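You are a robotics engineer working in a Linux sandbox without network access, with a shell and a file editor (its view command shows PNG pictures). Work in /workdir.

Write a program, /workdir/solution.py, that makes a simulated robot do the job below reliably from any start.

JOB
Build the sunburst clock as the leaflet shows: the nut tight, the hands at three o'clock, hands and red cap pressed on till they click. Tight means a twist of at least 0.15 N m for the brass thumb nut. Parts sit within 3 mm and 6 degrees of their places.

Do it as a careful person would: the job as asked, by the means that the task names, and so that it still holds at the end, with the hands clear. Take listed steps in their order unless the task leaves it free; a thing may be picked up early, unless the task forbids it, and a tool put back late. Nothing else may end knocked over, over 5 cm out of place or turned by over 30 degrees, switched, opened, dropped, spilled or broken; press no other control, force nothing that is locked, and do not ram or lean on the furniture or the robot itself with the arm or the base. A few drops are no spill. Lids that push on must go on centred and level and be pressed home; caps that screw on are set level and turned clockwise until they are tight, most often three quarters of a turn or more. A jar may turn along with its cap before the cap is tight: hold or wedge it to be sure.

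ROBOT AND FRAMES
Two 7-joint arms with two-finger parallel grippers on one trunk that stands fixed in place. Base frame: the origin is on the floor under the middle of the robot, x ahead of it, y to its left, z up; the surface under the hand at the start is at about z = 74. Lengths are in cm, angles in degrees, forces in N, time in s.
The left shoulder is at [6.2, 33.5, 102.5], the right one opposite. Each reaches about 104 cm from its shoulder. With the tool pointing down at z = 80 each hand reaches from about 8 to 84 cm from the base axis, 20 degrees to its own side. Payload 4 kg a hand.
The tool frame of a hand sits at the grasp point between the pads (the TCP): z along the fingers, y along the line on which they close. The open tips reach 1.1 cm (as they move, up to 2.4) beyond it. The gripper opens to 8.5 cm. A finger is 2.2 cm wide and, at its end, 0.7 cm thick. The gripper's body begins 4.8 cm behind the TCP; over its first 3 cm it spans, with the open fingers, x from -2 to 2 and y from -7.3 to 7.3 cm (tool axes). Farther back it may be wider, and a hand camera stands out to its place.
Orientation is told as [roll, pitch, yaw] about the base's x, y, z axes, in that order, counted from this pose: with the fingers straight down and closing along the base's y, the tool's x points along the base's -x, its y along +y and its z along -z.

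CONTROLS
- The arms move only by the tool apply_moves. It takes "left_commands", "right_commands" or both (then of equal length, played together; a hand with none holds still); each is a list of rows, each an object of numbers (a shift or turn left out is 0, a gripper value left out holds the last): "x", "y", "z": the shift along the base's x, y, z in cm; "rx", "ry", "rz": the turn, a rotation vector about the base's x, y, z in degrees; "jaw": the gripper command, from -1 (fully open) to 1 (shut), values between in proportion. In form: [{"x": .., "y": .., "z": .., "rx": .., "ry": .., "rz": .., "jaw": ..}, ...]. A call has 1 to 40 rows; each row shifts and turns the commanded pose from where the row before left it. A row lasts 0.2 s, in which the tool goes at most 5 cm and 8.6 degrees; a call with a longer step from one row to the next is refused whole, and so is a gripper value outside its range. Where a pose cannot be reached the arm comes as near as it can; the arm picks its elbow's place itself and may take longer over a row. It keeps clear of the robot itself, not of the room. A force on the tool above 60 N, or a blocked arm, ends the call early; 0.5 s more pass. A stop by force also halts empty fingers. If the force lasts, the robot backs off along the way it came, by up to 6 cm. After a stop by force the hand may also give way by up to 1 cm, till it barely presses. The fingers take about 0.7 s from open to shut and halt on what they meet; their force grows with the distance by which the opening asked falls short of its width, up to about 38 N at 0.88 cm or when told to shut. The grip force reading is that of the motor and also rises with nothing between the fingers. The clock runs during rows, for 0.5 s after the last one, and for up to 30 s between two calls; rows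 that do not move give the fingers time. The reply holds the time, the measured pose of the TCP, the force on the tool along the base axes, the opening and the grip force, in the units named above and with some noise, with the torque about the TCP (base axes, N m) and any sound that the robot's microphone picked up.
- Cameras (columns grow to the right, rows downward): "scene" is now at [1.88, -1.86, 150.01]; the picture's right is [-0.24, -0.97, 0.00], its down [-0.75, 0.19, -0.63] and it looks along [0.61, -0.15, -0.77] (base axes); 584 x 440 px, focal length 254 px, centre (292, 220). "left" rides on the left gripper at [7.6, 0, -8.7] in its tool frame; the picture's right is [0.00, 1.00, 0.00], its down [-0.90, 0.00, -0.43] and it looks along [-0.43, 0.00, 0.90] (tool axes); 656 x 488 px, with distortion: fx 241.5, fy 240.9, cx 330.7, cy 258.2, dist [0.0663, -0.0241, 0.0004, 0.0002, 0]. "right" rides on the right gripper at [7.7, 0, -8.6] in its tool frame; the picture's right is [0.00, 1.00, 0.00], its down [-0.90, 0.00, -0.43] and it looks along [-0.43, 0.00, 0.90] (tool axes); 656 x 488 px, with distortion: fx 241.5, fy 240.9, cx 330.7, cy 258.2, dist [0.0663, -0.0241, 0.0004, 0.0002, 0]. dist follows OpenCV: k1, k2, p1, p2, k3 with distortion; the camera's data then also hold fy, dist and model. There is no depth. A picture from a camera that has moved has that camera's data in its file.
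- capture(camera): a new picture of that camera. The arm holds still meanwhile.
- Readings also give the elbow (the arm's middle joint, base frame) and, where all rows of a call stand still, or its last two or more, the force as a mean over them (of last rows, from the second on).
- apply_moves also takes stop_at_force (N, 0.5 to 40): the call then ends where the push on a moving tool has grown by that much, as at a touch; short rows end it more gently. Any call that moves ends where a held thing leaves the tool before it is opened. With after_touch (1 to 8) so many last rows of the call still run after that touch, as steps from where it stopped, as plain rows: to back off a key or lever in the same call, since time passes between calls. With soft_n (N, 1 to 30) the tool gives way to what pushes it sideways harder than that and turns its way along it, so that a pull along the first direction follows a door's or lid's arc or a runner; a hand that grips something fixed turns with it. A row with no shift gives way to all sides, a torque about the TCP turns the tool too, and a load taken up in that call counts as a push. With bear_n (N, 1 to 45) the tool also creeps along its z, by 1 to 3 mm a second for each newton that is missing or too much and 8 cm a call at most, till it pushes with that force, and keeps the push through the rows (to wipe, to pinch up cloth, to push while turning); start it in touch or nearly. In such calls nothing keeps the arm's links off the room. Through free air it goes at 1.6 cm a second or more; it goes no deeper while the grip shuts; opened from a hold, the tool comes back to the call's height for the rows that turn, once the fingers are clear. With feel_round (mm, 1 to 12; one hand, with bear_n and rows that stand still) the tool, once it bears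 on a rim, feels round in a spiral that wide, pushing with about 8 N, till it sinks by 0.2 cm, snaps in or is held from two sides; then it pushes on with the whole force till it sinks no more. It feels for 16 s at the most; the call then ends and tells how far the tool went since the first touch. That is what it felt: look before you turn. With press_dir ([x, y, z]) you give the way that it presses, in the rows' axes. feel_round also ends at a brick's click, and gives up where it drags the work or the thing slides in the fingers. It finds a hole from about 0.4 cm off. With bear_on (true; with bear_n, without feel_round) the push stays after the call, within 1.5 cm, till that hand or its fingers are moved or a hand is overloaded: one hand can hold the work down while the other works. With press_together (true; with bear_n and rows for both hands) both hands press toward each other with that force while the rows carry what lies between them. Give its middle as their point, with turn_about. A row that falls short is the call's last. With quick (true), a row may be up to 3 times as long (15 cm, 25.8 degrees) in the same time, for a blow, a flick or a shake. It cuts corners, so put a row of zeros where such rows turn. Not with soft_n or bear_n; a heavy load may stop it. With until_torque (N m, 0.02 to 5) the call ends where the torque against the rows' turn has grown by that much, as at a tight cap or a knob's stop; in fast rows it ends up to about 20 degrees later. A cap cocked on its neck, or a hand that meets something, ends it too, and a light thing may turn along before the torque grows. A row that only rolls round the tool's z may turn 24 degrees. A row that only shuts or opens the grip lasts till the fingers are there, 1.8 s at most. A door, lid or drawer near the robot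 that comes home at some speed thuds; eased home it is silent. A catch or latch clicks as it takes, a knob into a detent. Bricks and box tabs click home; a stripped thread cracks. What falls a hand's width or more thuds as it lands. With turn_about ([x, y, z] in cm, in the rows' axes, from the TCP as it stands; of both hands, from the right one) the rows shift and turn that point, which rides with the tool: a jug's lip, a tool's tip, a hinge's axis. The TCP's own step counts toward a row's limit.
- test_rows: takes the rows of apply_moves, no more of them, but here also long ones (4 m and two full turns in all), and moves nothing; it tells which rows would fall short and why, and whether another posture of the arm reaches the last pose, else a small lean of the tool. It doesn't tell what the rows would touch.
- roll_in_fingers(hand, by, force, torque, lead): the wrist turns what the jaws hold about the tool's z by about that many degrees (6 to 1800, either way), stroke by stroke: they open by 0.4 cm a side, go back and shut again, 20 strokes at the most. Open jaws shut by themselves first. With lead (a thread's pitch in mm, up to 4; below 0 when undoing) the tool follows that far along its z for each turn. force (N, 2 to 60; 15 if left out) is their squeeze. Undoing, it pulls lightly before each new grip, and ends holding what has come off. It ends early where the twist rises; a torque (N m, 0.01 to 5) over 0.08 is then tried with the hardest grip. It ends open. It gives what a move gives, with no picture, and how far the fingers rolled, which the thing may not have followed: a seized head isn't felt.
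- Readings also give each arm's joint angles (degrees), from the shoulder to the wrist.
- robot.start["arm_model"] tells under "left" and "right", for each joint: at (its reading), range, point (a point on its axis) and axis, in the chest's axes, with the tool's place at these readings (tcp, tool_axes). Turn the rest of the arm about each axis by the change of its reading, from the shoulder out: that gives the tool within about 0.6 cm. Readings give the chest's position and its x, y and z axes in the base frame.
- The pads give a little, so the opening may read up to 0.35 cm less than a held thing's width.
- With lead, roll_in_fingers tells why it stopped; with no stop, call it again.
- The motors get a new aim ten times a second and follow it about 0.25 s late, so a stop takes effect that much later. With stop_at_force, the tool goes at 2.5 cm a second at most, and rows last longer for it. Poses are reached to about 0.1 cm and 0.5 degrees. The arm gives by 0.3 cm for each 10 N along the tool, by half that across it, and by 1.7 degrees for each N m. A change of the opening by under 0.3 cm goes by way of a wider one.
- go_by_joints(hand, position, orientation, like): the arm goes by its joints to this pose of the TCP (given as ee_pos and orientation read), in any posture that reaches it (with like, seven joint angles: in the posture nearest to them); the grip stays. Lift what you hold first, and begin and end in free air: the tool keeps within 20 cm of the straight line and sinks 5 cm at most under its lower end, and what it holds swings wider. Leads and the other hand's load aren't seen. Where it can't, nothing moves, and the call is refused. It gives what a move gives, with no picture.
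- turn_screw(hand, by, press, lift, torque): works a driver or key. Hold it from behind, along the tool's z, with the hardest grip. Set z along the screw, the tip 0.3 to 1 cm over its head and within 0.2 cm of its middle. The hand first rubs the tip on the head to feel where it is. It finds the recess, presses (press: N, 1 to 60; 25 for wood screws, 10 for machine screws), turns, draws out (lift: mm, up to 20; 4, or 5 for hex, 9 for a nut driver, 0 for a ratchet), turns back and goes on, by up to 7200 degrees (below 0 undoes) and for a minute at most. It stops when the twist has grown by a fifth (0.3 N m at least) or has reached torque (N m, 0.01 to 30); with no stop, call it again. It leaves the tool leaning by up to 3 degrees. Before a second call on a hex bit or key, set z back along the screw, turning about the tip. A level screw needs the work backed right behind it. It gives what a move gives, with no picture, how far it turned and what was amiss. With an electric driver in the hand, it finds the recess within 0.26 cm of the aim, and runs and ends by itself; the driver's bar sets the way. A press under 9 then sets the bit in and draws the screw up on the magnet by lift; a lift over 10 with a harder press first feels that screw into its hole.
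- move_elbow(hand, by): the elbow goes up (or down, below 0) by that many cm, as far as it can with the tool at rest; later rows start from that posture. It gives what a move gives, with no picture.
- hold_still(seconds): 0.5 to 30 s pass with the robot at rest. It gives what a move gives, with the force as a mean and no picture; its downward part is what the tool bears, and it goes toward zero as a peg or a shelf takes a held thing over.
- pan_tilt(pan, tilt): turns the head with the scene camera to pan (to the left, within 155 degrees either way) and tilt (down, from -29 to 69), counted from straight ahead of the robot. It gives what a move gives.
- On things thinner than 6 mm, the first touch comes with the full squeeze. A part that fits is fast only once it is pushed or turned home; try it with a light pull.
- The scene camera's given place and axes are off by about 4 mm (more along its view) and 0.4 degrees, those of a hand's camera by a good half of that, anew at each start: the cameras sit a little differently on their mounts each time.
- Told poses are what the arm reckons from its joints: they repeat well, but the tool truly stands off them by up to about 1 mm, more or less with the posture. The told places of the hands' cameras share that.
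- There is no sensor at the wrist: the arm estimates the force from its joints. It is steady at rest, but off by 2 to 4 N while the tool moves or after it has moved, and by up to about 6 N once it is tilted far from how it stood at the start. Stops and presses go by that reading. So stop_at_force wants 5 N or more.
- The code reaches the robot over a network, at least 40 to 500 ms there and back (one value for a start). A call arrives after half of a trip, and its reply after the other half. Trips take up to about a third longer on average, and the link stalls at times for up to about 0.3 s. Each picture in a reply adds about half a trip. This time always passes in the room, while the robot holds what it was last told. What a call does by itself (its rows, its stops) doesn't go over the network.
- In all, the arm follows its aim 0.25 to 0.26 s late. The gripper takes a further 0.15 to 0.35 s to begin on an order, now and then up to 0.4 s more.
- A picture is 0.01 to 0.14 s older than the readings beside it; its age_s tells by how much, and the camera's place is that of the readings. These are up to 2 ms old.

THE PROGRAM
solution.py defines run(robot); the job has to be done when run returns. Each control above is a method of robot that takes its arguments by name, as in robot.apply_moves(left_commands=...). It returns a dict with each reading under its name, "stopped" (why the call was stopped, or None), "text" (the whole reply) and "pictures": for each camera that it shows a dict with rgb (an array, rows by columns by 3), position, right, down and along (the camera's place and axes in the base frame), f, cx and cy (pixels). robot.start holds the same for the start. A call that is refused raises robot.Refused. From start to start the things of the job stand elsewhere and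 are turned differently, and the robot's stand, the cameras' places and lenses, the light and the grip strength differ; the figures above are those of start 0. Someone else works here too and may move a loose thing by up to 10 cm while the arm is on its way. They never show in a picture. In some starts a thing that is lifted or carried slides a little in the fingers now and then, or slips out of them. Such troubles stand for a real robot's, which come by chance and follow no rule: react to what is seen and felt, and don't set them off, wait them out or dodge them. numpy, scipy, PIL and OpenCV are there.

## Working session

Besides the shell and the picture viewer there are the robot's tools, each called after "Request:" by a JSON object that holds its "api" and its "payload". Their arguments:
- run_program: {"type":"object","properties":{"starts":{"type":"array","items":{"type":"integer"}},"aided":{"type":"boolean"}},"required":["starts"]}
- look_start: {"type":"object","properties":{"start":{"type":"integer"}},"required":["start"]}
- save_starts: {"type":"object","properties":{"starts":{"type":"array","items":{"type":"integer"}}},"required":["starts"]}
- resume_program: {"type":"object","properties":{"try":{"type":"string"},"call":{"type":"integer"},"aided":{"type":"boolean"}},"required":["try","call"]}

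Start 0 reads:
t: 0.0
left_ee_pos: [54.06, 5.47, 107.48]
left_orientation: [-0.1, 0.1, 0.0]
left_force: [0.0, 0.0, 0.0]
left_moment: [0.0, 0.0, 0.0]
left_grip_width: 8.52
left_gripper_force: 0.0
left_joint angles: [20.2, 36.4, -21.7, 52.2, 12.6, 93.3, 142.9]
left_elbow: [29.5, 25.01, 136.48]
right_ee_pos: [56.98, -38.88, 98.95]
right_orientation: [0.0, 0.0, 0.0]
right_force: [0.0, 0.0, 0.0]
right_moment: [0.0, 0.0, 0.0]
right_grip_width: 8.52
right_gripper_force: 0.1
right_joint angles: [26.8, 40.7, 64.0, 77.8, -36.1, 83.1, -144.6]
right_elbow: [31.3, -21.21, 134.0]
chest position: [-0.02, -0.0, 102.49]
chest axes: [[1.0, -0.0002, 0.0], [0.0002, 1.0, 0.0], [0.0, 0.0, 1.0]]
head pan, tilt: [-14.0, 50.7]
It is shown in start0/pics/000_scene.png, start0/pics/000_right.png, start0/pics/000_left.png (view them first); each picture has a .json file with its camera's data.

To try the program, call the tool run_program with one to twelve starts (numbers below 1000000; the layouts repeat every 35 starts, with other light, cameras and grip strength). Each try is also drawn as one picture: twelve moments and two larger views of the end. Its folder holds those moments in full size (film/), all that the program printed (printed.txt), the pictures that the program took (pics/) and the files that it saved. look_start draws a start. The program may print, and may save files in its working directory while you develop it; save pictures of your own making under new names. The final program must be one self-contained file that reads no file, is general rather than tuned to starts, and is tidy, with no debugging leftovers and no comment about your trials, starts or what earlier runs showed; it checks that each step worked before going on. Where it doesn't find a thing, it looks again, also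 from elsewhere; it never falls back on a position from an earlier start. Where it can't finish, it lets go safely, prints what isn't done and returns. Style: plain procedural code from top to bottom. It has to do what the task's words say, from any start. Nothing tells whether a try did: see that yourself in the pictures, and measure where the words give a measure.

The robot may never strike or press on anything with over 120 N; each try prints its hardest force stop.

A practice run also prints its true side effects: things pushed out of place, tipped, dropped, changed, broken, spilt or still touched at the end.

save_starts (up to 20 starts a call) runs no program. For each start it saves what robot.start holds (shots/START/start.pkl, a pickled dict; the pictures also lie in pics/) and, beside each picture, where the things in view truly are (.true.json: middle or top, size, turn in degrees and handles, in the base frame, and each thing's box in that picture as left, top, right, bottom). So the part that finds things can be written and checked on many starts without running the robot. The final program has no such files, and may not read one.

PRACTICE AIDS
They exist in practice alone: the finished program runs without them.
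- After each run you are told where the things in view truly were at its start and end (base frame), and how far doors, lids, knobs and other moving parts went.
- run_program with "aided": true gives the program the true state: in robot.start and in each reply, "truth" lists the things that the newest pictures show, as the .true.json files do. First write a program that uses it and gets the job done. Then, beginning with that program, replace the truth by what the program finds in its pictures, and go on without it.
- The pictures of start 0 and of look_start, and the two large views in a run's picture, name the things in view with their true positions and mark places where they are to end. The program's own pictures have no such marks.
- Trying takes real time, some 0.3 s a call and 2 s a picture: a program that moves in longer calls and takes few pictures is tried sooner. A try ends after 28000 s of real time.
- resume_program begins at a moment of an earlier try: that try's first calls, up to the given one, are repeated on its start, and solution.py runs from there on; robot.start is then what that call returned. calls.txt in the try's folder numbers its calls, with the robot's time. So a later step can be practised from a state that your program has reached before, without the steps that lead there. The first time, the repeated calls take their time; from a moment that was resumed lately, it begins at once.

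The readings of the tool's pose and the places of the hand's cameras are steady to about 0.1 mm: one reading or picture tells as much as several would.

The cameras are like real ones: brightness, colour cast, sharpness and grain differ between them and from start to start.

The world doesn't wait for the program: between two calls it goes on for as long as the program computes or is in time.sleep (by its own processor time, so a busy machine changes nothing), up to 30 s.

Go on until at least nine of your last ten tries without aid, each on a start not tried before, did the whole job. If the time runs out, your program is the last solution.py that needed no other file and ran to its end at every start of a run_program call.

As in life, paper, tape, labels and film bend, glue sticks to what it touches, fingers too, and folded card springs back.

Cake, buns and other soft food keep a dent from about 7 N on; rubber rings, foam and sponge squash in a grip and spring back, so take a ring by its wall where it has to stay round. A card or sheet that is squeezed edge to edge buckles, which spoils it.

```bash
cd /workdir; ls -laR . | head -50; for f in start0/pics/*.json; do echo $f; cat $f; echo; done; nproc; free -g; python3 -c "import cv2, scipy, numpy; print(cv2.__version__, scipy.__version__, numpy.__version__)"; pip list 2>/dev/null
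```

```text
.:
total 16
drwxr-xr-x  4 agent agent 4096 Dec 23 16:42 .
drwxr-xr-x 22 root  root  4096 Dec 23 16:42 ..
drwxr-xr-x  2 agent agent 4096 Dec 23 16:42 pics
drwxr-xr-x  3 agent agent 4096 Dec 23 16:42 start0

./pics:
total 8
drwxr-xr-x 2 agent agent 4096 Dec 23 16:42 .
drwxr-xr-x 4 agent agent 4096 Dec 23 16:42 ..

./start0:
total 12
drwxr-xr-x 3 agent agent 4096 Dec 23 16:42 .
drwxr-xr-x 4 agent agent 4096 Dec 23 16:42 ..
drwxr-xr-x 2 agent agent 4096 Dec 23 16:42 pics

./start0/pics:
total 1268
drwxr-xr-x 2 agent agent   4096 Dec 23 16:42 .
drwxr-xr-x 3 agent agent   4096 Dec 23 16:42 ..
-rw-r--r-- 1 agent agent    271 Jan  1  1970 000_left.json
-rw-r--r-- 1 agent agent 480424 Jan  1  1970 000_left.png
-rw-r--r-- 1 agent agent    271 Jan  1  1970 000_right.json
-rw-r--r-- 1 agent agent 431208 Jan  1  1970 000_right.png
-rw-r--r-- 1 agent agent    195 Jan  1  1970 000_scene.json
-rw-r--r-- 1 agent agent 359464 Jan  1  1970 000_scene.png
start0/pics/000_left.json
{"position": [46.49, 5.53, 116.21], "right": [0.0022, 1.0, -0.0016], "down": [0.9035, -0.0013, 0.4286], "along": [0.4286, -0.0024, -0.9035], "f": 241.5, "cx": 330.7, "cy": 258.2, "fy": 240.9, "dist": [0.0663, -0.0241, 0.0004, 0.0002, 0], "model": "radial", "age_s": 0.05}
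start0/pics/000_right.json
{"position": [49.25, -38.8, 107.57], "right": [0.0019, 1.0, -0.0008], "down": [0.903, -0.0014, 0.4297], "along": [0.4297, -0.0015, -0.903], "f": 241.5, "cx": 330.7, "cy": 258.2, "fy": 240.9, "dist": [0.0663, -0.0241, 0.0004, 0.0002, 0], "model": "radial", "age_s": 0.034}
start0/pics/000_scene.json
{"position": [1.88, -1.86, 150.01], "right": [-0.242, -0.9703, 0.0], "down": [-0.7509, 0.1873, -0.6333], "along": [0.6145, -0.1533, -0.7739], "f": 254.1, "cx": 292.0, "cy": 220.0, "age_s": 0.049}
2
               total        used        free      shared  buff/cache   available
Mem:               3           0           3           0           0           3
Swap:              0           0           0
4.12.0 1.16.1 2.3.5
```

View /workdir/start0/pics/000_scene.png

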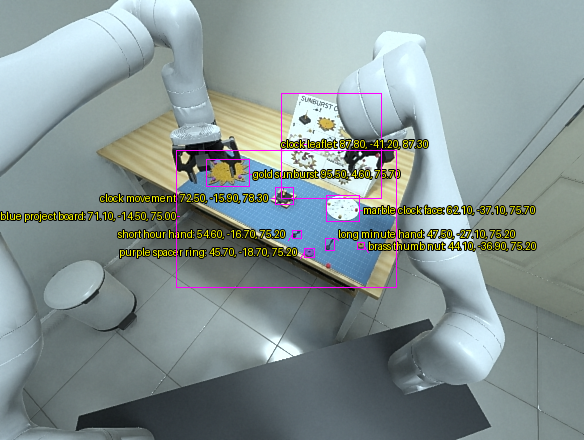

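View /workdir/start0/pics/000_right.png

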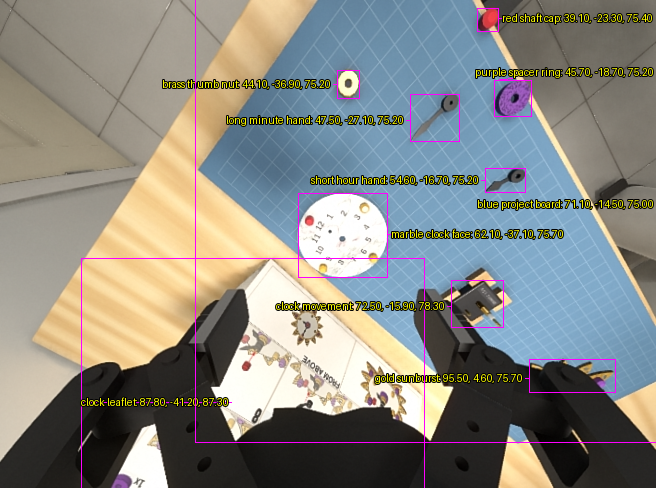

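View /workdir/start0/pics/000_left.png

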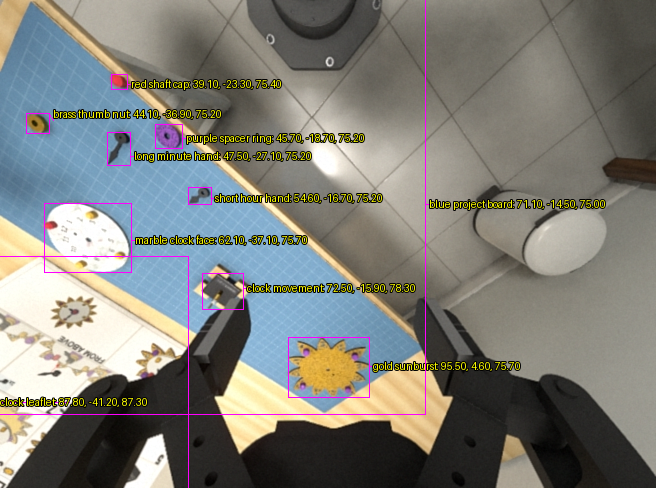

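Request:
{"api": "save_starts", "payload": {"starts": [0,1,2,3,4,5,6,7,8,9,10,11,12,13,14,15,16,17,18,19]}}

```text
shots/0: start.pkl, pics/000_scene.true.json, pics/000_right.true.json, pics/000_left.true.json
shots/1: start.pkl, pics/000_scene.true.json, pics/000_right.true.json, pics/000_left.true.json
shots/2: start.pkl, pics/000_scene.true.json, pics/000_right.true.json, pics/000_left.true.json
shots/3: start.pkl, pics/000_scene.true.json, pics/000_right.true.json, pics/000_left.true.json
shots/4: start.pkl, pics/000_scene.true.json, pics/000_right.true.json, pics/000_left.true.json
shots/5: start.pkl, pics/000_scene.true.json, pics/000_right.true.json, pics/000_left.true.json
shots/6: start.pkl, pics/000_scene.true.json, pics/000_right.true.json, pics/000_left.true.json
shots/7: start.pkl, pics/000_scene.true.json, pics/000_right.true.json, pics/000_left.true.json
shots/8: start.pkl, pics/000_scene.true.json, pics/000_right.true.json, pics/000_left.true.json
shots/9: start.pkl, pics/000_scene.true.json, pics/000_right.true.json, pics/000_left.true.json
shots/10: start.pkl, pics/000_scene.true.json, pics/000_right.true.json, pics/000_left.true.json
shots/11: start.pkl, pics/000_scene.true.json, pics/000_right.true.json, pics/000_left.true.json
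shots/12: start.pkl, pics/000_scene.true.json, pics/000_right.true.json, pics/000_left.true.json
shots/13: start.pkl, pics/000_scene.true.json, pics/000_right.true.json, pics/000_left.true.json
shots/14: start.pkl, pics/000_scene.true.json, pics/000_right.true.json, pics/000_left.true.json
shots/15: start.pkl, pics/000_scene.true.json, pics/000_right.true.json, pics/000_left.true.json
shots/16: start.pkl, pics/000_scene.true.json, pics/000_right.true.json, pics/000_left.true.json
shots/17: start.pkl, pics/000_scene.true.json, pics/000_right.true.json, pics/000_left.true.json
shots/18: start.pkl, pics/000_scene.true.json, pics/000_right.true.json, pics/000_left.true.json
shots/19: start.pkl, pics/000_scene.true.json, pics/000_right.true.json, pics/000_left.true.json
```

Request:
{"api": "look_start", "payload": {"start": 1}}

```text
t: 0.0
left_ee_pos: [48.75, 55.37, 99.32]
left_orientation: [0.0, 0.0, 0.0]
left_force: [0.0, 0.0, 0.0]
left_moment: [0.0, 0.0, 0.0]
left_grip_width: 8.53
left_gripper_force: 0.1
left_joint angles: [-4.9, 28.4, 36.4, 83.6, -17.1, 73.6, -137.2]
left_elbow: [26.2, 35.4, 139.3]
right_ee_pos: [52.0, -45.02, 103.3]
right_orientation: [-0.1, 0.0, 0.0]
right_force: [0.0, 0.0, 0.0]
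right_moment: [0.0, 0.0, 0.0]
right_grip_width: 8.53
right_gripper_force: 0.1
right_joint angles: [19.6, 30.7, 57.9, 80.3, -25.8, 82.9, -142.3]
right_elbow: [27.01, -26.4, 138.41]
chest position: [-0.01, 0.0, 102.48]
chest axes: [[1.0, 0.0, 0.0], [0.0, 1.0, 0.0], [0.0, 0.0, 1.0]]
head pan, tilt: [19.6, 47.5]
pictures: runs/002_start1/pics/000_scene.png, runs/002_start1/pics/000_right.png, runs/002_start1/pics/000_left.png
```

```bash
cd /workdir; ls -R shots/0 runs; cat shots/0/pics/000_right.true.json; echo; cat shots/0/pics/000_scene.true.json; python3 -c "
import pickle
d=pickle.load(open('shots/0/start.pkl','rb'))
for k,v in d.items():
    if k=='pictures':
        for c,p in v.items(): print(c,{a:(b if a!='rgb' else b.shape) for a,b in p.items()})
    else: print(k,repr(v))
"
```

```text
runs:
002_start1

runs/002_start1:
pics

runs/002_start1/pics:
000_left.json
000_left.png
000_right.json
000_right.png
000_scene.json
000_scene.png

shots/0:
pics
start.pkl

shots/0/pics:
000_left.json
000_left.png
000_left.true.json
000_right.json
000_right.png
000_right.true.json
000_scene.json
000_scene.png
000_scene.true.json
{"time_s": 0.0, "things": [{"name": "gold sunburst", "centre": [95.5, 4.6, 75.7], "size": [22.0, 22.0, 1.7], "yaw": -52.0, "tilt": 0, "foot_top_z": [74.8, 76.5], "box": [529, 359, 615, 392]}, {"name": "marble clock face", "centre": [62.1, -37.1, 75.7], "size": [12.8, 12.8, 1.7], "yaw": 148.0, "tilt": 0, "foot_top_z": [74.8, 76.5], "box": [298, 193, 387, 277]}, {"name": "purple spacer ring", "centre": [45.7, -18.7, 75.2], "size": [3.2, 3.2, 0.8], "yaw": -41.0, "tilt": 0, "foot_top_z": [74.8, 75.6], "box": [494, 80, 531, 116]}, {"name": "brass thumb nut", "centre": [44.1, -36.9, 75.2], "size": [2.4, 2.4, 0.9], "yaw": 71.0, "tilt": 0, "foot_top_z": [74.8, 75.7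], "box": [337, 70, 359, 98]}, {"name": "short hour hand", "centre": [54.6, -16.7, 75.2], "size": [4.4, 1.6, 0.8], "yaw": -58.0, "tilt": 0, "foot_top_z": [74.8, 75.6], "box": [485, 168, 525, 192]}, {"name": "long minute hand", "centre": [47.5, -27.1, 75.2], "size": [1.6, 6.1, 0.8], "yaw": -135.0, "tilt": 0, "foot_top_z": [74.8, 75.6], "box": [410, 94, 459, 141]}, {"name": "red shaft cap", "centre": [39.1, -23.3, 75.4], "size": [1.5, 1.5, 1.2], "yaw": -47.0, "tilt": 0, "foot_top_z": [74.8, 76.0], "box": [477, 8, 498, 31]}, {"name": "clock leaflet", "centre": [87.8, -41.2, 87.3], "size": [42.0, 19.3, 26.5], "yaw": -138.0, "tilt": 0, "foot_top_z": [74.0, 100.5], "box": [81, 258, 424, 549]}, {"name": "clock movement", "centre": [72.5, -15.9, 78.3], "size": [5.6, 5.6, 7.0], "yaw": -135.0, "tilt": 0, "foot_top_z": [74.8, 81.7], "box": [451, 280, 503, 327]}, {"name": "blue project board", "centre": [71.1, -14.5, 75.0], "size": [84.0, 33.0, 2.0], "yaw": -135.0, "tilt": 0, "foot_top_z": [74.0, 76.0], "box": [195, -31, 672, 442]}]}
{"time_s": 0.0, "things": [{"name": "gold sunburst", "centre": [95.5, 4.6, 75.7], "size": [22.0, 22.0, 1.7], "yaw": -52.0, "tilt": 0, "foot_top_z": [74.8, 76.5], "box": [206, 159, 249, 186]}, {"name": "marble clock face", "centre": [62.1, -37.1, 75.7], "size": [12.8, 12.8, 1.7], "yaw": 148.0, "tilt": 0, "foot_top_z": [74.8, 76.5], "box": [326, 195, 359, 221]}, {"name": "purple spacer ring", "centre": [45.7, -18.7, 75.2], "size": [3.2, 3.2, 0.8], "yaw": -41.0, "tilt": 0, "foot_top_z": [74.8, 75.6], "box": [304, 248, 314, 257]}, {"name": "brass thumb nut", "centre": [44.1, -36.9, 75.2], "size": [2.4, 2.4, 0.9], "yaw": 71.0, "tilt": 0, "foot_top_z": [74.8, 75.7], "box": [357, 242, 364, 249]}, {"name": "short hour hand", "centre": [54.6, -16.7, 75.2], "size":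 [4.4, 1.6, 0.8], "yaw": -58.0, "tilt": 0, "foot_top_z": [74.8, 75.6], "box": [292, 230, 301, 238]}, {"name": "long minute hand", "centre": [47.5, -27.1, 75.2], "size": [1.6, 6.1, 0.8], "yaw": -135.0, "tilt": 0, "foot_top_z": [74.8, 75.6], "box": [325, 238, 334, 250]}, {"name": "red shaft cap", "centre": [39.1, -23.3, 75.4], "size": [1.5, 1.5, 1.2], "yaw": -47.0, "tilt": 0, "foot_top_z": [74.8, 76.0]}, {"name": "clock leaflet", "centre": [87.8, -41.2, 87.3], "size": [42.0, 19.3, 26.5], "yaw": -138.0, "tilt": 0, "foot_top_z": [74.0, 100.5], "box": [281, 93, 381, 198]}, {"name": "clock movement", "centre": [72.5, -15.9, 78.3], "size": [5.6, 5.6, 7.0], "yaw": -135.0, "tilt": 0, "foot_top_z": [74.8, 81.7], "box": [275, 187, 293, 204]}, {"name": "blue project board", "centre": [71.1, -14.5, 75.0], "size": [84.0, 33.0, 2.0], "yaw": -135.0, "tilt": 0, "foot_top_z": [74.0, 76.0], "box": [176, 150, 396, 287]}]}stopped None
text 't: 0.0\nleft_ee_pos: [54.06, 5.47, 107.48]\nleft_orientation: [-0.1, 0.1, 0.0]\nleft_force: [0.0, 0.0, 0.0]\nleft_moment: [0.0, 0.0, 0.0]\nleft_grip_width: 8.52\nleft_gripper_force: 0.0\nleft_joint angles: [20.2, 36.4, -21.7, 52.2, 12.6, 93.3, 142.9]\nleft_elbow: [29.5, 25.01, 136.48]\nright_ee_pos: [56.98, -38.88, 98.95]\nright_orientation: [0.0, 0.0, 0.0]\nright_force: [0.0, 0.0, 0.0]\nright_moment: [0.0, 0.0, 0.0]\nright_grip_width: 8.52\nright_gripper_force: 0.1\nright_joint angles: [26.8, 40.7, 64.0, 77.8, -36.1, 83.1, -144.6]\nright_elbow: [31.3, -21.21, 134.0]\nchest position: [-0.02, -0.0, 102.49]\nchest axes: [[1.0, -0.0002, 0.0], [0.0002, 1.0, 0.0], [0.0, 0.0, 1.0]]\nhead pan, tilt: [-14.0, 50.7]'
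t 0.0
left_ee_pos [54.06, 5.47, 107.48]
left_orientation [-0.1, 0.1, 0.0]
left_force [0.0, 0.0, 0.0]
left_moment [0.0, 0.0, 0.0]
left_grip_width 8.52
left_gripper_force 0.0
left_joint angles [20.2, 36.4, -21.7, 52.2, 12.6, 93.3, 142.9]
left_elbow [29.5, 25.01, 136.48]
right_ee_pos [56.98, -38.88, 98.95]
right_orientation [0.0, 0.0, 0.0]
right_force [0.0, 0.0, 0.0]
right_moment [0.0, 0.0, 0.0]
right_grip_width 8.52
right_gripper_force 0.1
right_joint angles [26.8, 40.7, 64.0, 77.8, -36.1, 83.1, -144.6]
right_elbow [31.3, -21.21, 134.0]
chest position [-0.02, -0.0, 102.49]
chest axes [[1.0, -0.0002, 0.0], [0.0002, 1.0, 0.0], [0.0, 0.0, 1.0]]
head pan, tilt [-14.0, 50.7]
scene {'position': array([  1.88,  -1.86, 150.01]), 'right': array([-0.242 , -0.9703,  0.    ]), 'down': array([-0.7509,  0.1873, -0.6333]), 'along': array([ 0.6145, -0.1533, -0.7739]), 'f': 254.1, 'cx': 292.0, 'cy': 220.0, 'age_s': 0.049, 'rgb': (440, 584, 3)}
right {'position': array([ 49.25, -38.8 , 107.57]), 'right': array([ 1.9e-03,  1.0e+00, -8.0e-04]), 'down': array([ 0.903 , -0.0014,  0.4297]), 'along': array([ 0.4297, -0.0015, -0.903 ]), 'f': 241.5, 'cx': 330.7, 'cy': 258.2, 'fy': 240.9, 'dist': array([ 0.0663, -0.0241,  0.0004,  0.0002,  0.    ]), 'model': 'radial', 'age_s': 0.034, 'rgb': (488, 656, 3)}
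left {'position': array([ 46.49,   5.53, 116.21]), 'right': array([ 0.0022,  1.    , -0.0016]), 'down': array([ 0.9035, -0.0013,  0.4286]), 'along': array([ 0.4286, -0.0024, -0.9035]), 'f': 241.5, 'cx': 330.7, 'cy': 258.2, 'fy': 240.9, 'dist': array([ 0.0663, -0.0241,  0.0004,  0.0002,  0.    ]), 'model': 'radial', 'age_s': 0.05, 'rgb': (488, 656, 3)}
arm_model {'left': {'at': [20.16, 36.41, -21.65, 52.23, 12.57, 93.27, 142.88], 'range': [[-175.0, 175.0], [-126.0, 126.0], [-175.0, 175.0], [2.0, 145.0], [-175.0, 175.0], [-117.0, 117.0], [-175.0, 175.0]], 'point': [[6.0, 33.0, -12.84], [6.19, 33.5, 0.0], [18.13, 29.8, 16.93], [29.47, 25.0, 34.0], [45.67, 11.95, 35.33], [54.09, 5.55, 35.93], [54.06, 5.51, 19.18]], 'axis': [[0.0, 0.0, -1.0], [0.3447, 0.9387, 0.0], [0.5572, -0.2046, 0.8048], [0.5991, 0.7702, -0.219], [0.7958, -0.6029, 0.0569], [0.6039, 0.797, -0.0018], [-0.0013, -0.0013, -1.0]], 'slides': [False, False, False, False, False, False, False], 'tcp': [54.04, 5.49, 4.98], 'tool_axes': [[-1.0, 0.0006, 0.0013], [0.0006, 1.0, -0.0013], [-0.0013, -0.0013, -1.0]]}, 'right': {'at': [26.84, 40.67, 63.97, 77.83, -36.1, 83.13, -144.64], 'range': [[-175.0, 175.0], [-126.0, 126.0], [-175.0, 175.0], [2.0, 145.0], [-175.0, 175.0], [-117.0, 117.0], [-175.0, 175.0]], 'point': [[6.0, -33.0, -12.84], [6.24, -33.48, 0.0], [18.76, -27.86, 15.96], [31.26, -21.22, 31.54], [48.39, -32.76, 28.67], [56.98, -38.83, 27.41], [56.98, -38.83, 10.66]], 'axis': [[0.0, 0.0, 1.0], [-0.4515, 0.8923, 0.0], [-0.5815, -0.2942, -0.7585], [0.41, 0.6993, -0.5856], [-0.8095, 0.5748, 0.1197], [0.5789, 0.8154, -0.0007], [0.0004, 0.0006, 1.0]], 'slides': [False, False, False, False, False, False, False], 'tcp': [56.97, -38.83, -3.54], 'tool_axes': [[-1.0, 0.0001, 0.0004], [0.0001, 1.0, -0.0006], [-0.0004, -0.0006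, -1.0]]}}
```

View /workdir/runs/002_start1/pics/000_scene.png

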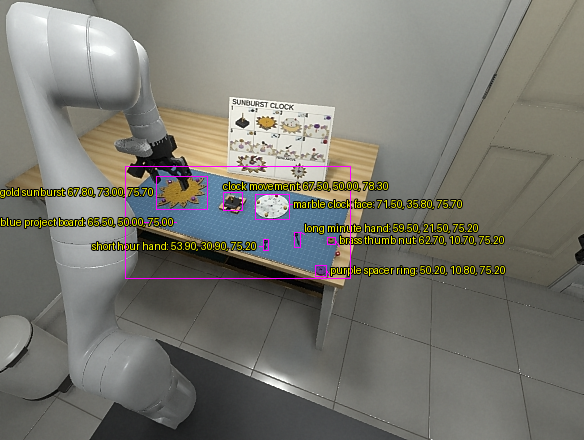

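Request:
{"api": "save_starts", "payload": {"starts": [20,21,22,23,24,25,26,27,28,29,30,31,32,33,34]}}

```text
shots/20: start.pkl, pics/000_scene.true.json, pics/000_right.true.json, pics/000_left.true.json
shots/21: start.pkl, pics/000_scene.true.json, pics/000_right.true.json, pics/000_left.true.json
shots/22: start.pkl, pics/000_scene.true.json, pics/000_right.true.json, pics/000_left.true.json
shots/23: start.pkl, pics/000_scene.true.json, pics/000_right.true.json, pics/000_left.true.json
shots/24: start.pkl, pics/000_scene.true.json, pics/000_right.true.json, pics/000_left.true.json
shots/25: start.pkl, pics/000_scene.true.json, pics/000_right.true.json, pics/000_left.true.json
shots/26: start.pkl, pics/000_scene.true.json, pics/000_right.true.json, pics/000_left.true.json
shots/27: start.pkl, pics/000_scene.true.json, pics/000_right.true.json, pics/000_left.true.json
shots/28: start.pkl, pics/000_scene.true.json, pics/000_right.true.json, pics/000_left.true.json
shots/29: start.pkl, pics/000_scene.true.json, pics/000_right.true.json, pics/000_left.true.json
shots/30: start.pkl, pics/000_scene.true.json, pics/000_right.true.json, pics/000_left.true.json
shots/31: start.pkl, pics/000_scene.true.json, pics/000_right.true.json, pics/000_left.true.json
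shots/32: start.pkl, pics/000_scene.true.json, pics/000_right.true.json, pics/000_left.true.json
shots/33: start.pkl, pics/000_scene.true.json, pics/000_right.true.json, pics/000_left.true.json
shots/34: start.pkl, pics/000_scene.true.json, pics/000_right.true.json, pics/000_left.true.json
```

```bash
cd /workdir; mkdir -p dev; cat > dev/tab.py <<'E'
import json,pickle,numpy as np
names=['clock movement','gold sunburst','marble clock face','purple spacer ring','brass thumb nut','short hour hand','long minute hand','red shaft cap','clock leaflet','blue project board']
for s in range(35):
    T={}
    for c in ['scene','left','right']:
        for t in json.load(open(f'shots/{s}/pics/000_{c}.true.json'))['things']: T[t['name']]=t
    d=pickle.load(open(f'shots/{s}/start.pkl','rb'))
    print(s,'L',d['left_ee_pos'],'R',d['right_ee_pos'],d['head pan, tilt'],d['chest position'], [n for n in T if n not in names])
    b=T['blue project board']; a=np.radians(b['yaw']); R=np.array([[np.cos(a),np.sin(a)],[-np.sin(a),np.cos(a)]])
    for n in names:
        if n in T:
            t=T[n]; print('   ',n.ljust(20),t['centre'],t['size'],t['yaw'],t['tilt'],t['foot_top_z'],'board:',np.round(R@(np.array(t['centre'][:2])-b['centre'][:2]),1),(t['yaw']-b['yaw']+180)%360-180)
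        else: print('   ',n,'-')
E
python3 dev/tab.py > dev/tab.txt; head -90 dev/tab.txt
```

```text
0 L [54.06, 5.47, 107.48] R [56.98, -38.88, 98.95] [-14.0, 50.7] [-0.02, -0.0, 102.49] []
    clock movement       [72.5, -15.9, 78.3] [5.6, 5.6, 7.0] -135.0 0 [74.8, 81.7] board: [-0.  2.] 0.0
    gold sunburst        [95.5, 4.6, 75.7] [22.0, 22.0, 1.7] -52.0 0 [74.8, 76.5] board: [-30.8   3.7] 83.0
    marble clock face    [62.1, -37.1, 75.7] [12.8, 12.8, 1.7] 148.0 0 [74.8, 76.5] board: [22.3  9.6] -77.0
    purple spacer ring   [45.7, -18.7, 75.2] [3.2, 3.2, 0.8] -41.0 0 [74.8, 75.6] board: [ 20.9 -15. ] 94.0
    brass thumb nut      [44.1, -36.9, 75.2] [2.4, 2.4, 0.9] 71.0 0 [74.8, 75.7] board: [34.9 -3.3] -154.0
    short hour hand      [54.6, -16.7, 75.2] [4.4, 1.6, 0.8] -58.0 0 [74.8, 75.6] board: [ 13.2 -10.1] 77.0
    long minute hand     [47.5, -27.1, 75.2] [1.6, 6.1, 0.8] -135.0 0 [74.8, 75.6] board: [25.6 -7.8] 0.0
    red shaft cap        [39.1, -23.3, 75.4] [1.5, 1.5, 1.2] -47.0 0 [74.8, 76.0] board: [ 28.8 -16.4] 88.0
    clock leaflet        [87.8, -41.2, 87.3] [42.0, 19.3, 26.5] -138.0 0 [74.0, 100.5] board: [ 7.1 30.7] -3.0
    blue project board   [71.1, -14.5, 75.0] [84.0, 33.0, 2.0] -135.0 0 [74.0, 76.0] board: [0. 0.] 0.0
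1 L [48.75, 55.37, 99.32] R [52.0, -45.02, 103.3] [19.6, 47.5] [-0.01, 0.0, 102.48] []
    clock movement       [67.5, 50.0, 78.3] [5.6, 5.6, 7.0] -90.0 0 [74.8, 81.7] board: [0. 2.] 0.0
    gold sunburst        [67.8, 73.0, 75.7] [22.0, 22.0, 1.7] 69.0 0 [74.8, 76.5] board: [-23.    2.3] 159.0
    marble clock face    [71.5, 35.8, 75.7] [12.8, 12.8, 1.7] -88.0 0 [74.8, 76.5] board: [14.2  6. ] 2.0
    purple spacer ring   [50.2, 10.8, 75.2] [3.2, 3.2, 0.8] -103.0 0 [74.8, 75.6] board: [ 39.2 -15.3] -13.0
    brass thumb nut      [62.7, 10.7, 75.2] [2.4, 2.4, 0.9] 51.0 0 [74.8, 75.7] board: [39.3 -2.8] 141.0
    short hour hand      [53.9, 30.9, 75.2] [4.4, 1.6, 0.8] -161.0 0 [74.8, 75.6] board: [ 19.1 -11.6] -71.0
    long minute hand     [59.5, 21.5, 75.2] [1.6, 6.1, 0.8] 122.0 0 [74.8, 75.6] board: [28.5 -6. ] -148.0
    red shaft cap        [58.3, 7.2, 74.9] [1.5, 1.5, 1.2] -17.0 41 [73.9, 76.0] board: [42.8 -7.2] 73.0
    clock leaflet -
    blue project board   [65.5, 50.0, 75.0] [84.0, 33.0, 2.0] -90.0 0 [74.0, 76.0] board: [0. 0.] 0.0
2 L [52.24, 15.01, 102.37] R [45.31, -30.13, 107.98] [-9.8, 51.2] [-0.01, 0.01, 102.49] []
    clock movement       [72.5, -15.9, 78.3] [5.6, 5.6, 7.0] -135.0 0 [74.8, 81.7] board: [-0.  2.] 0.0
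    gold sunburst        [95.0, 10.4, 75.7] [22.0, 22.0, 1.7] 4.0 0 [74.8, 76.5] board: [-34.5  -0.7] 139.0
    marble clock face    [68.1, -27.9, 75.7] [12.8, 12.8, 1.7] -139.0 0 [74.8, 76.5] board: [11.6  7.4] -4.0
    purple spacer ring   [62.6, -16.1, 75.2] [3.2, 3.2, 0.8] 119.0 0 [74.8, 75.6] board: [ 7.1 -4.9] -106.0
    brass thumb nut      [44.3, -46.1, 75.2] [2.4, 2.4, 0.9] 112.0 0 [74.8, 75.7] board: [41.3  3.4] -113.0
    short hour hand      [53.9, -18.4, 75.2] [4.4, 1.6, 0.8] -64.0 0 [74.8, 75.6] board: [14.9 -9.4] 71.0
    long minute hand     [44.7, -19.4, 75.2] [1.6, 6.1, 0.8] -26.0 0 [74.8, 75.6] board: [ 22.1 -15.2] 109.0
    red shaft cap        [35.3, -28.9, 75.4] [1.5, 1.5, 1.2] -57.0 0 [74.8, 76.0] board: [ 35.5 -15.1] 78.0
    clock leaflet -
    blue project board   [71.1, -14.5, 75.0] [84.0, 33.0, 2.0] -135.0 0 [74.0, 76.0] board: [0. 0.] 0.0
3 L [42.74, 45.88, 106.3] R [50.74, -49.22, 104.13] [35.8, 44.2] [0.0, -0.01, 102.49] []
    clock movement       [62.5, 40.0, 78.3] [5.6, 5.6, 7.0] -90.0 0 [74.8, 81.7] board: [0. 2.] 0.0
    gold sunburst        [62.8, 61.2, 75.7] [22.0, 22.0, 1.7] 9.0 0 [74.8, 76.5] board: [-21.2   2.3] 99.0
    marble clock face    [65.8, 20.7, 75.7] [12.8, 12.8, 1.7] 29.0 0 [74.8, 76.5] board: [19.3  5.3] 119.0
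    purple spacer ring   [75.7, 6.8, 75.2] [3.2, 3.2, 0.8] 37.0 0 [74.8, 75.6] board: [33.2 15.2] 127.0
    brass thumb nut      [64.4, 8.3, 75.2] [2.4, 2.4, 0.9] 150.0 0 [74.8, 75.7] board: [31.7  3.9] -120.0
    short hour hand      [45.9, 21.5, 75.2] [4.4, 1.6, 0.8] 98.0 0 [74.8, 75.6] board: [ 18.5 -14.6] -172.0
    long minute hand     [48.8, 14.6, 75.2] [1.6, 6.1, 0.8] -4.0 0 [74.8, 75.6] board: [ 25.4 -11.7] 86.0
    red shaft cap        [57.9, 2.7, 75.4] [1.5, 1.5, 1.2] -172.0 0 [74.8, 76.0] board: [37.3 -2.6] -82.0
    clock leaflet -
    blue project board   [60.5, 40.0, 75.0] [84.0, 33.0, 2.0] -90.0 0 [74.0, 76.0] board: [0. 0.] 0.0
4 L [54.31, 2.85, 107.54] R [49.99, -41.71, 108.73] [-15.4, 50.1] [0.0, 0.01, 102.48] []
    clock movement       [72.5, -15.9, 78.3] [5.6, 5.6, 7.0] -135.0 0 [74.8, 81.7] board: [-0.  2.] 0.0
    gold sunburst        [97.2, 10.2, 75.7] [22.0, 22.0, 1.7] 84.0 0 [74.8, 76.5] board: [-35.9   1. ] -141.0
    marble clock face    [59.6, -29.5, 75.7] [12.8, 12.8, 1.7] -120.0 0 [74.8, 76.5] board: [18.7  2.5] 15.0
    purple spacer ring   [45.7, -46.1, 75.2] [3.2, 3.2, 0.8] 178.0 0 [74.8, 75.6] board: [40.3  4.4] -47.0
    brass thumb nut      [43.1, -38.3, 75.2] [2.4, 2.4, 0.9] 44.0 0 [74.8, 75.7] board: [36.6 -3. ] 179.0
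    short hour hand      [51.7, -11.6, 75.2] [4.4, 1.6, 0.8] 177.0 0 [74.8, 75.6] board: [ 11.7 -15.8] -48.0
    long minute hand     [45.9, -25.6, 75.2] [1.6, 6.1, 0.8] -69.0 0 [74.8, 75.6] board: [ 25.7 -10. ] 66.0
    red shaft cap        [37.5, -27.9, 75.4] [1.5, 1.5, 1.2] -7.0 0 [74.8, 76.0] board: [ 33.2 -14.3] 128.0
    clock leaflet -
    blue project board   [71.1, -14.5, 75.0] [84.0, 33.0, 2.0] -135.0 0 [74.0, 76.0] board: [0. 0.] 0.0
5 L [46.76, 49.3, 103.96] R [51.41, -46.97, 107.31] [17.3, 51.3] [-0.0, -0.01, 102.47] []
    clock movement       [67.5, 40.0, 78.3] [5.6, 5.6, 7.0] -90.0 0 [74.8, 81.7] board: [0. 2.] 0.0
    gold sunburst        [62.9, 68.2, 75.7] [22.0, 22.0, 1.7] -71.0 0 [74.8, 76.5] board: [-28.2  -2.6] 19.0
    marble clock face    [75.1, 1.0, 75.7] [12.8, 12.8, 1.7] 0.0 0 [74.8, 76.5] board: [39.   9.6] 90.0
    purple spacer ring   [55.1, 3.4, 75.2] [3.2, 3.2, 0.8] 65.0 0 [74.8, 75.6] board: [ 36.6 -10.4] 155.0
    brass thumb nut      [65.0, -1.7, 75.2] [2.4, 2.4, 0.9] -166.0 0 [74.8, 75.7] board: [41.7 -0.5] -76.0
    short hour hand      [50.8, 25.7, 75.2] [4.4, 1.6, 0.8] 89.0 0 [74.8, 75.6] board: [ 14.3 -14.7] 179.0
    long minute hand     [49.6, 16.6, 75.2] [1.6, 6.1, 0.8] 1.0 0 [74.8, 75.6] board: [ 23.4 -15.9] 91.0
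    red shaft cap        [60.5, 9.1, 75.4] [1.5, 1.5, 1.2] -14.0 0 [74.8, 76.0] board: [30.9 -5. ] 76.0
    clock leaflet -
    blue project board   [65.5, 40.0, 75.0] [84.0, 33.0, 2.0] -90.0 0 [74.0, 76.0] board: [0. 0.] 0.0
6 L [53.99, 6.08, 109.69] R [45.29, -49.54, 107.69] [-10.4, 52.0] [-0.0, -0.0, 102.47] []
    clock movement       [72.5, -15.9, 78.3] [5.6, 5.6, 7.0] -135.0 0 [74.8, 81.7] board: [-0.  2.] 0.0
    gold sunburst        [82.7, 2.4, 75.7] [22.0, 22.0, 1.7] 55.0 0 [74.8, 76.5] board: [-20.2  -3.7] -170.0
    marble clock face    [57.6, -34.2, 75.7] [12.8, 12.8, 1.7] -152.0 0 [74.8, 76.5] board: [23.5  4.4] -17.0
    purple spacer ring   [58.6, -50.8, 75.1] [3.2, 3.2, 0.8] 61.0 27 [73.8, 76.3] board: [34.5 16.8] -164.0
    brass thumb nut      [40.3, -40.5, 75.2] [2.4, 2.4, 0.9] 85.0 0 [74.8, 75.7] board: [40.2 -3.4] -140.0
    short hour hand      [55.6, -19.7, 75.2] [4.4, 1.6, 0.8] -162.0 0 [74.8, 75.6] board: [14.6 -7.3] -27.0
    long minute hand     [47.7, -20.6, 75.2] [1.6, 6.1, 0.8] -40.0 0 [74.8, 75.6] board: [ 20.9 -12.2] 95.0
    red shaft cap        [42.8, -26.5, 75.4] [1.5, 1.5, 1.2] 78.0 0 [74.8, 76.0] board: [ 28.5 -11.5] -147.0
    clock leaflet -
    blue project board   [71.1, -14.5, 75.0] [84.0, 33.0, 2.0] -135.0 0 [74.0, 76.0] board: [0. 0.] 0.0
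7 L [37.44, 3.77, 102.68] R [53.6, -52.81, 98.99] [-17.3, 48.7] [-0.01, 0.0, 102.47] []Traceback (most recent call last):
  File "/workdir/dev/tab.py", line 9, in <module>
    b=T['blue project board']; a=np.radians(b['yaw']); R=np.array([[np.cos(a),np.sin(a)],[-np.sin(a),np.cos(a)]])
      ~^^^^^^^^^^^^^^^^^^^^^^
KeyError: 'blue project board'
```

```bash
cd /workdir; cat > dev/tab.py <<'E'
import json,pickle,numpy as np
names=['clock movement','gold sunburst','marble clock face','purple spacer ring','brass thumb nut','short hour hand','long minute hand','red shaft cap','clock leaflet','blue project board']
for s in range(35):
    T={}
    for c in ['scene','left','right']:
        for t in json.load(open(f'shots/{s}/pics/000_{c}.true.json'))['things']: T[t['name']]=t
    d=pickle.load(open(f'shots/{s}/start.pkl','rb'))
    out=f"{s:2d} "
    for n in names:
        if n in T:
            t=T[n]
            if n in ('clock movement',): out+=f"mv({t['centre'][0]:.0f},{t['centre'][1]:.0f},{t['centre'][2]:.0f};{t['yaw']:.0f}) "
            elif n in('clock leaflet','blue project board'): pass
            else: out+=f"{n.split()[1][:3]}({t['centre'][0]:.0f},{t['centre'][1]:.0f}{' T%d'%t['tilt'] if t['tilt'] else ''}) "
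        elif n not in('clock leaflet','blue project board'): out+=n.split()[1][:3]+'- '
    print(out,[n for n in T if n not in names])
E
python3 dev/tab.py; python3 -c "
from PIL import Image
for k in range(3):
    W=Image.new('RGB',(584*4,440*3))
    for i in range(12):
        s=k*12+i
        if s<35: W.paste(Image.open(f'shots/{s}/pics/000_scene.png'),(584*(i%4),440*(i//4)))
    W.save(f'dev/scenes{k}.png')
"
```

```text
 0 mv(72,-16,78;-135) sun(96,5) clo(62,-37) spa(46,-19) thu(44,-37) hou(55,-17) min(48,-27) sha(39,-23)  []
 1 mv(68,50,78;-90) sun(68,73) clo(72,36) spa(50,11) thu(63,11) hou(54,31) min(60,22) sha(58,7 T41)  []
 2 mv(72,-16,78;-135) sun(95,10) clo(68,-28) spa(63,-16) thu(44,-46) hou(54,-18) min(45,-19) sha(35,-29)  []
 3 mv(62,40,78;-90) sun(63,61) clo(66,21) spa(76,7) thu(64,8) hou(46,22) min(49,15) sha(58,3)  []
 4 mv(72,-16,78;-135) sun(97,10) clo(60,-30) spa(46,-46) thu(43,-38) hou(52,-12) min(46,-26) sha(38,-28)  []
 5 mv(68,40,78;-90) sun(63,68) clo(75,1) spa(55,3) thu(65,-2) hou(51,26) min(50,17) sha(60,9)  []
 6 mv(72,-16,78;-135) sun(83,2) clo(58,-34) spa(59,-51 T27) thu(40,-40) hou(56,-20) min(48,-21) sha(43,-26)  []
 7 mov- sun(86,-2) clo(63,-32) spa(49,-35) thu(44,-42) hou(54,-16) min(49,-25) sha(39,-33)  []
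 8 mov- sun(94,8) clo(57,-48) spa(46,-19) thu(44,-37) hou(54,-10) min(56,-24) sha(47,-27)  []
 9 mv(72,-16,78;-135) sun(95,10) clo(61,-40) spa(46,-31) thu(52,-34) hou(57,-21) min(47,-19) sha(42,-23)  []
10 mov- sun(90,1) clo(61,-39) spa(58,-22) thu(47,-42) hou(44,-21) min(48,-27) sha(47,-33)  []
11 mv(68,45,78;-90) sun(64,70) clo(77,15) spa(74,40) thu(63,10) hou(58,36) min(51,20) sha(58,10)  []
12 mv(72,-16,78;-135) sun(93,6) clo(67,-31) spa(58,-13) thu(54,-37) hou(62,-19) min(48,-27) sha(44,-25)  []
13 mv(72,-16,78;-135) sun(89,10) clo(59,-34) spa(58,-50) thu(43,-31) hou(54,-12) min(46,-21) sha(34,-32)  []
14 mv(62,40,78;-90) sun(63,62) clo(67,21) spa(50,-0) thu(63,6) hou(47,30) min(48,17) sha(51,9)  []
15 mv(72,-16,78;-135) sun(87,3) clo(61,-35) spa(48,-21) thu(47,-42) hou(64,-17) min(50,-28) sha(38,-26)  []
16 mv(68,50,78;-90) sun(66,81) clo(73,36) spa(70,10) thu(62,15) hou(55,30) min(52,19) sha(54,11)  []
17 mv(62,40,78;-90) sun(61,62) clo(70,21) spa(76,2) thu(59,8) hou(51,27) min(45,16) sha(55,0)  []
18 mov- sun(93,4) clo(61,-35) spa(44,-48 T26) thu(53,-44) hou(58,-16) min(44,-28) sha(37,-33)  []
19 mv(68,50,78;-90) sun(62,76) clo(66,34) spa(64,6) thu(69,16) hou(50,33) min(52,25) sha(59,7)  []
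20 mov- sun(62,80) clo(73,42) spa(61,19) thu(67,24) hou(60,33) min(59,26) sha(58,14)  []
21 mov- sun(95,10) clo(63,-32) spa(32,-37 T17) thu(52,-42) hou(51,-14) min(45,-20) sha(41,-37)  []
22 mv(62,40,78;-90) sun(62,60) clo(69,24) spa(74,-5) thu(67,7) hou(48,29) min(50,8) sha(57,3)  []
23 mov- sun(85,5) clo(60,-30) spa(52,-48) thu(39,-41) hou(54,-15) min(41,-27) sha(35,-28)  []
24 mv(72,-16,78;-135) sun(99,5) clo(66,-30) spa(45,-36) thu(44,-50) hou(49,-17) min(49,-26) sha(47,-31)  []
25 mv(68,45,78;-90) sun(61,76) clo(83,11 T6) spa(50,9) thu(63,6) hou(52,28) min(58,20) sha(59,5)  []
26 mv(62,40,78;-90) sun(63,61) clo(69,23) spa(55,-3 T21) thu(70,-3 T24) hou(56,17) min(51,13) sha(52,4)  []
27 mv(72,-16,78;-135) sun(94,8) clo(58,-32) spa(55,-48) thu(50,-43) hou(49,-16) min(48,-26) sha(39,-33)  []
28 mv(72,45,78;-90) sun(75,68) clo(77,31) spa(66,37) thu(68,12) hou(66,27) min(54,20) sha(61,4)  []
29 mov- sun(86,0) clo(66,-28) spa(36,-42) thu(49,-37) hou(59,-14) min(48,-28) sha(39,-25)  []
30 mv(62,40,78;-90) sun(66,56) clo(70,14) spa(74,-2 T24) thu(56,-1) hou(51,23) min(54,14) sha(51,2)  []
31 mv(68,50,78;-90) sun(67,70) clo(72,36) spa(76,21) thu(64,23) hou(50,37) min(51,27) sha(54,10)  []
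32 mv(68,50,78;-90) sun(62,72) clo(72,38) spa(82,25) thu(63,16) hou(50,38) min(57,28) sha(53,17)  []
33 mv(62,40,78;-90) sun(60,69) clo(69,26) spa(65,-4) thu(71,8) hou(54,26) min(46,11) sha(57,4)  []
34 mv(72,-16,78;-135) sun(82,3) clo(61,-35) spa(59,-50) thu(44,-36) hou(54,-22) min(49,-19) sha(48,-26)  []
```

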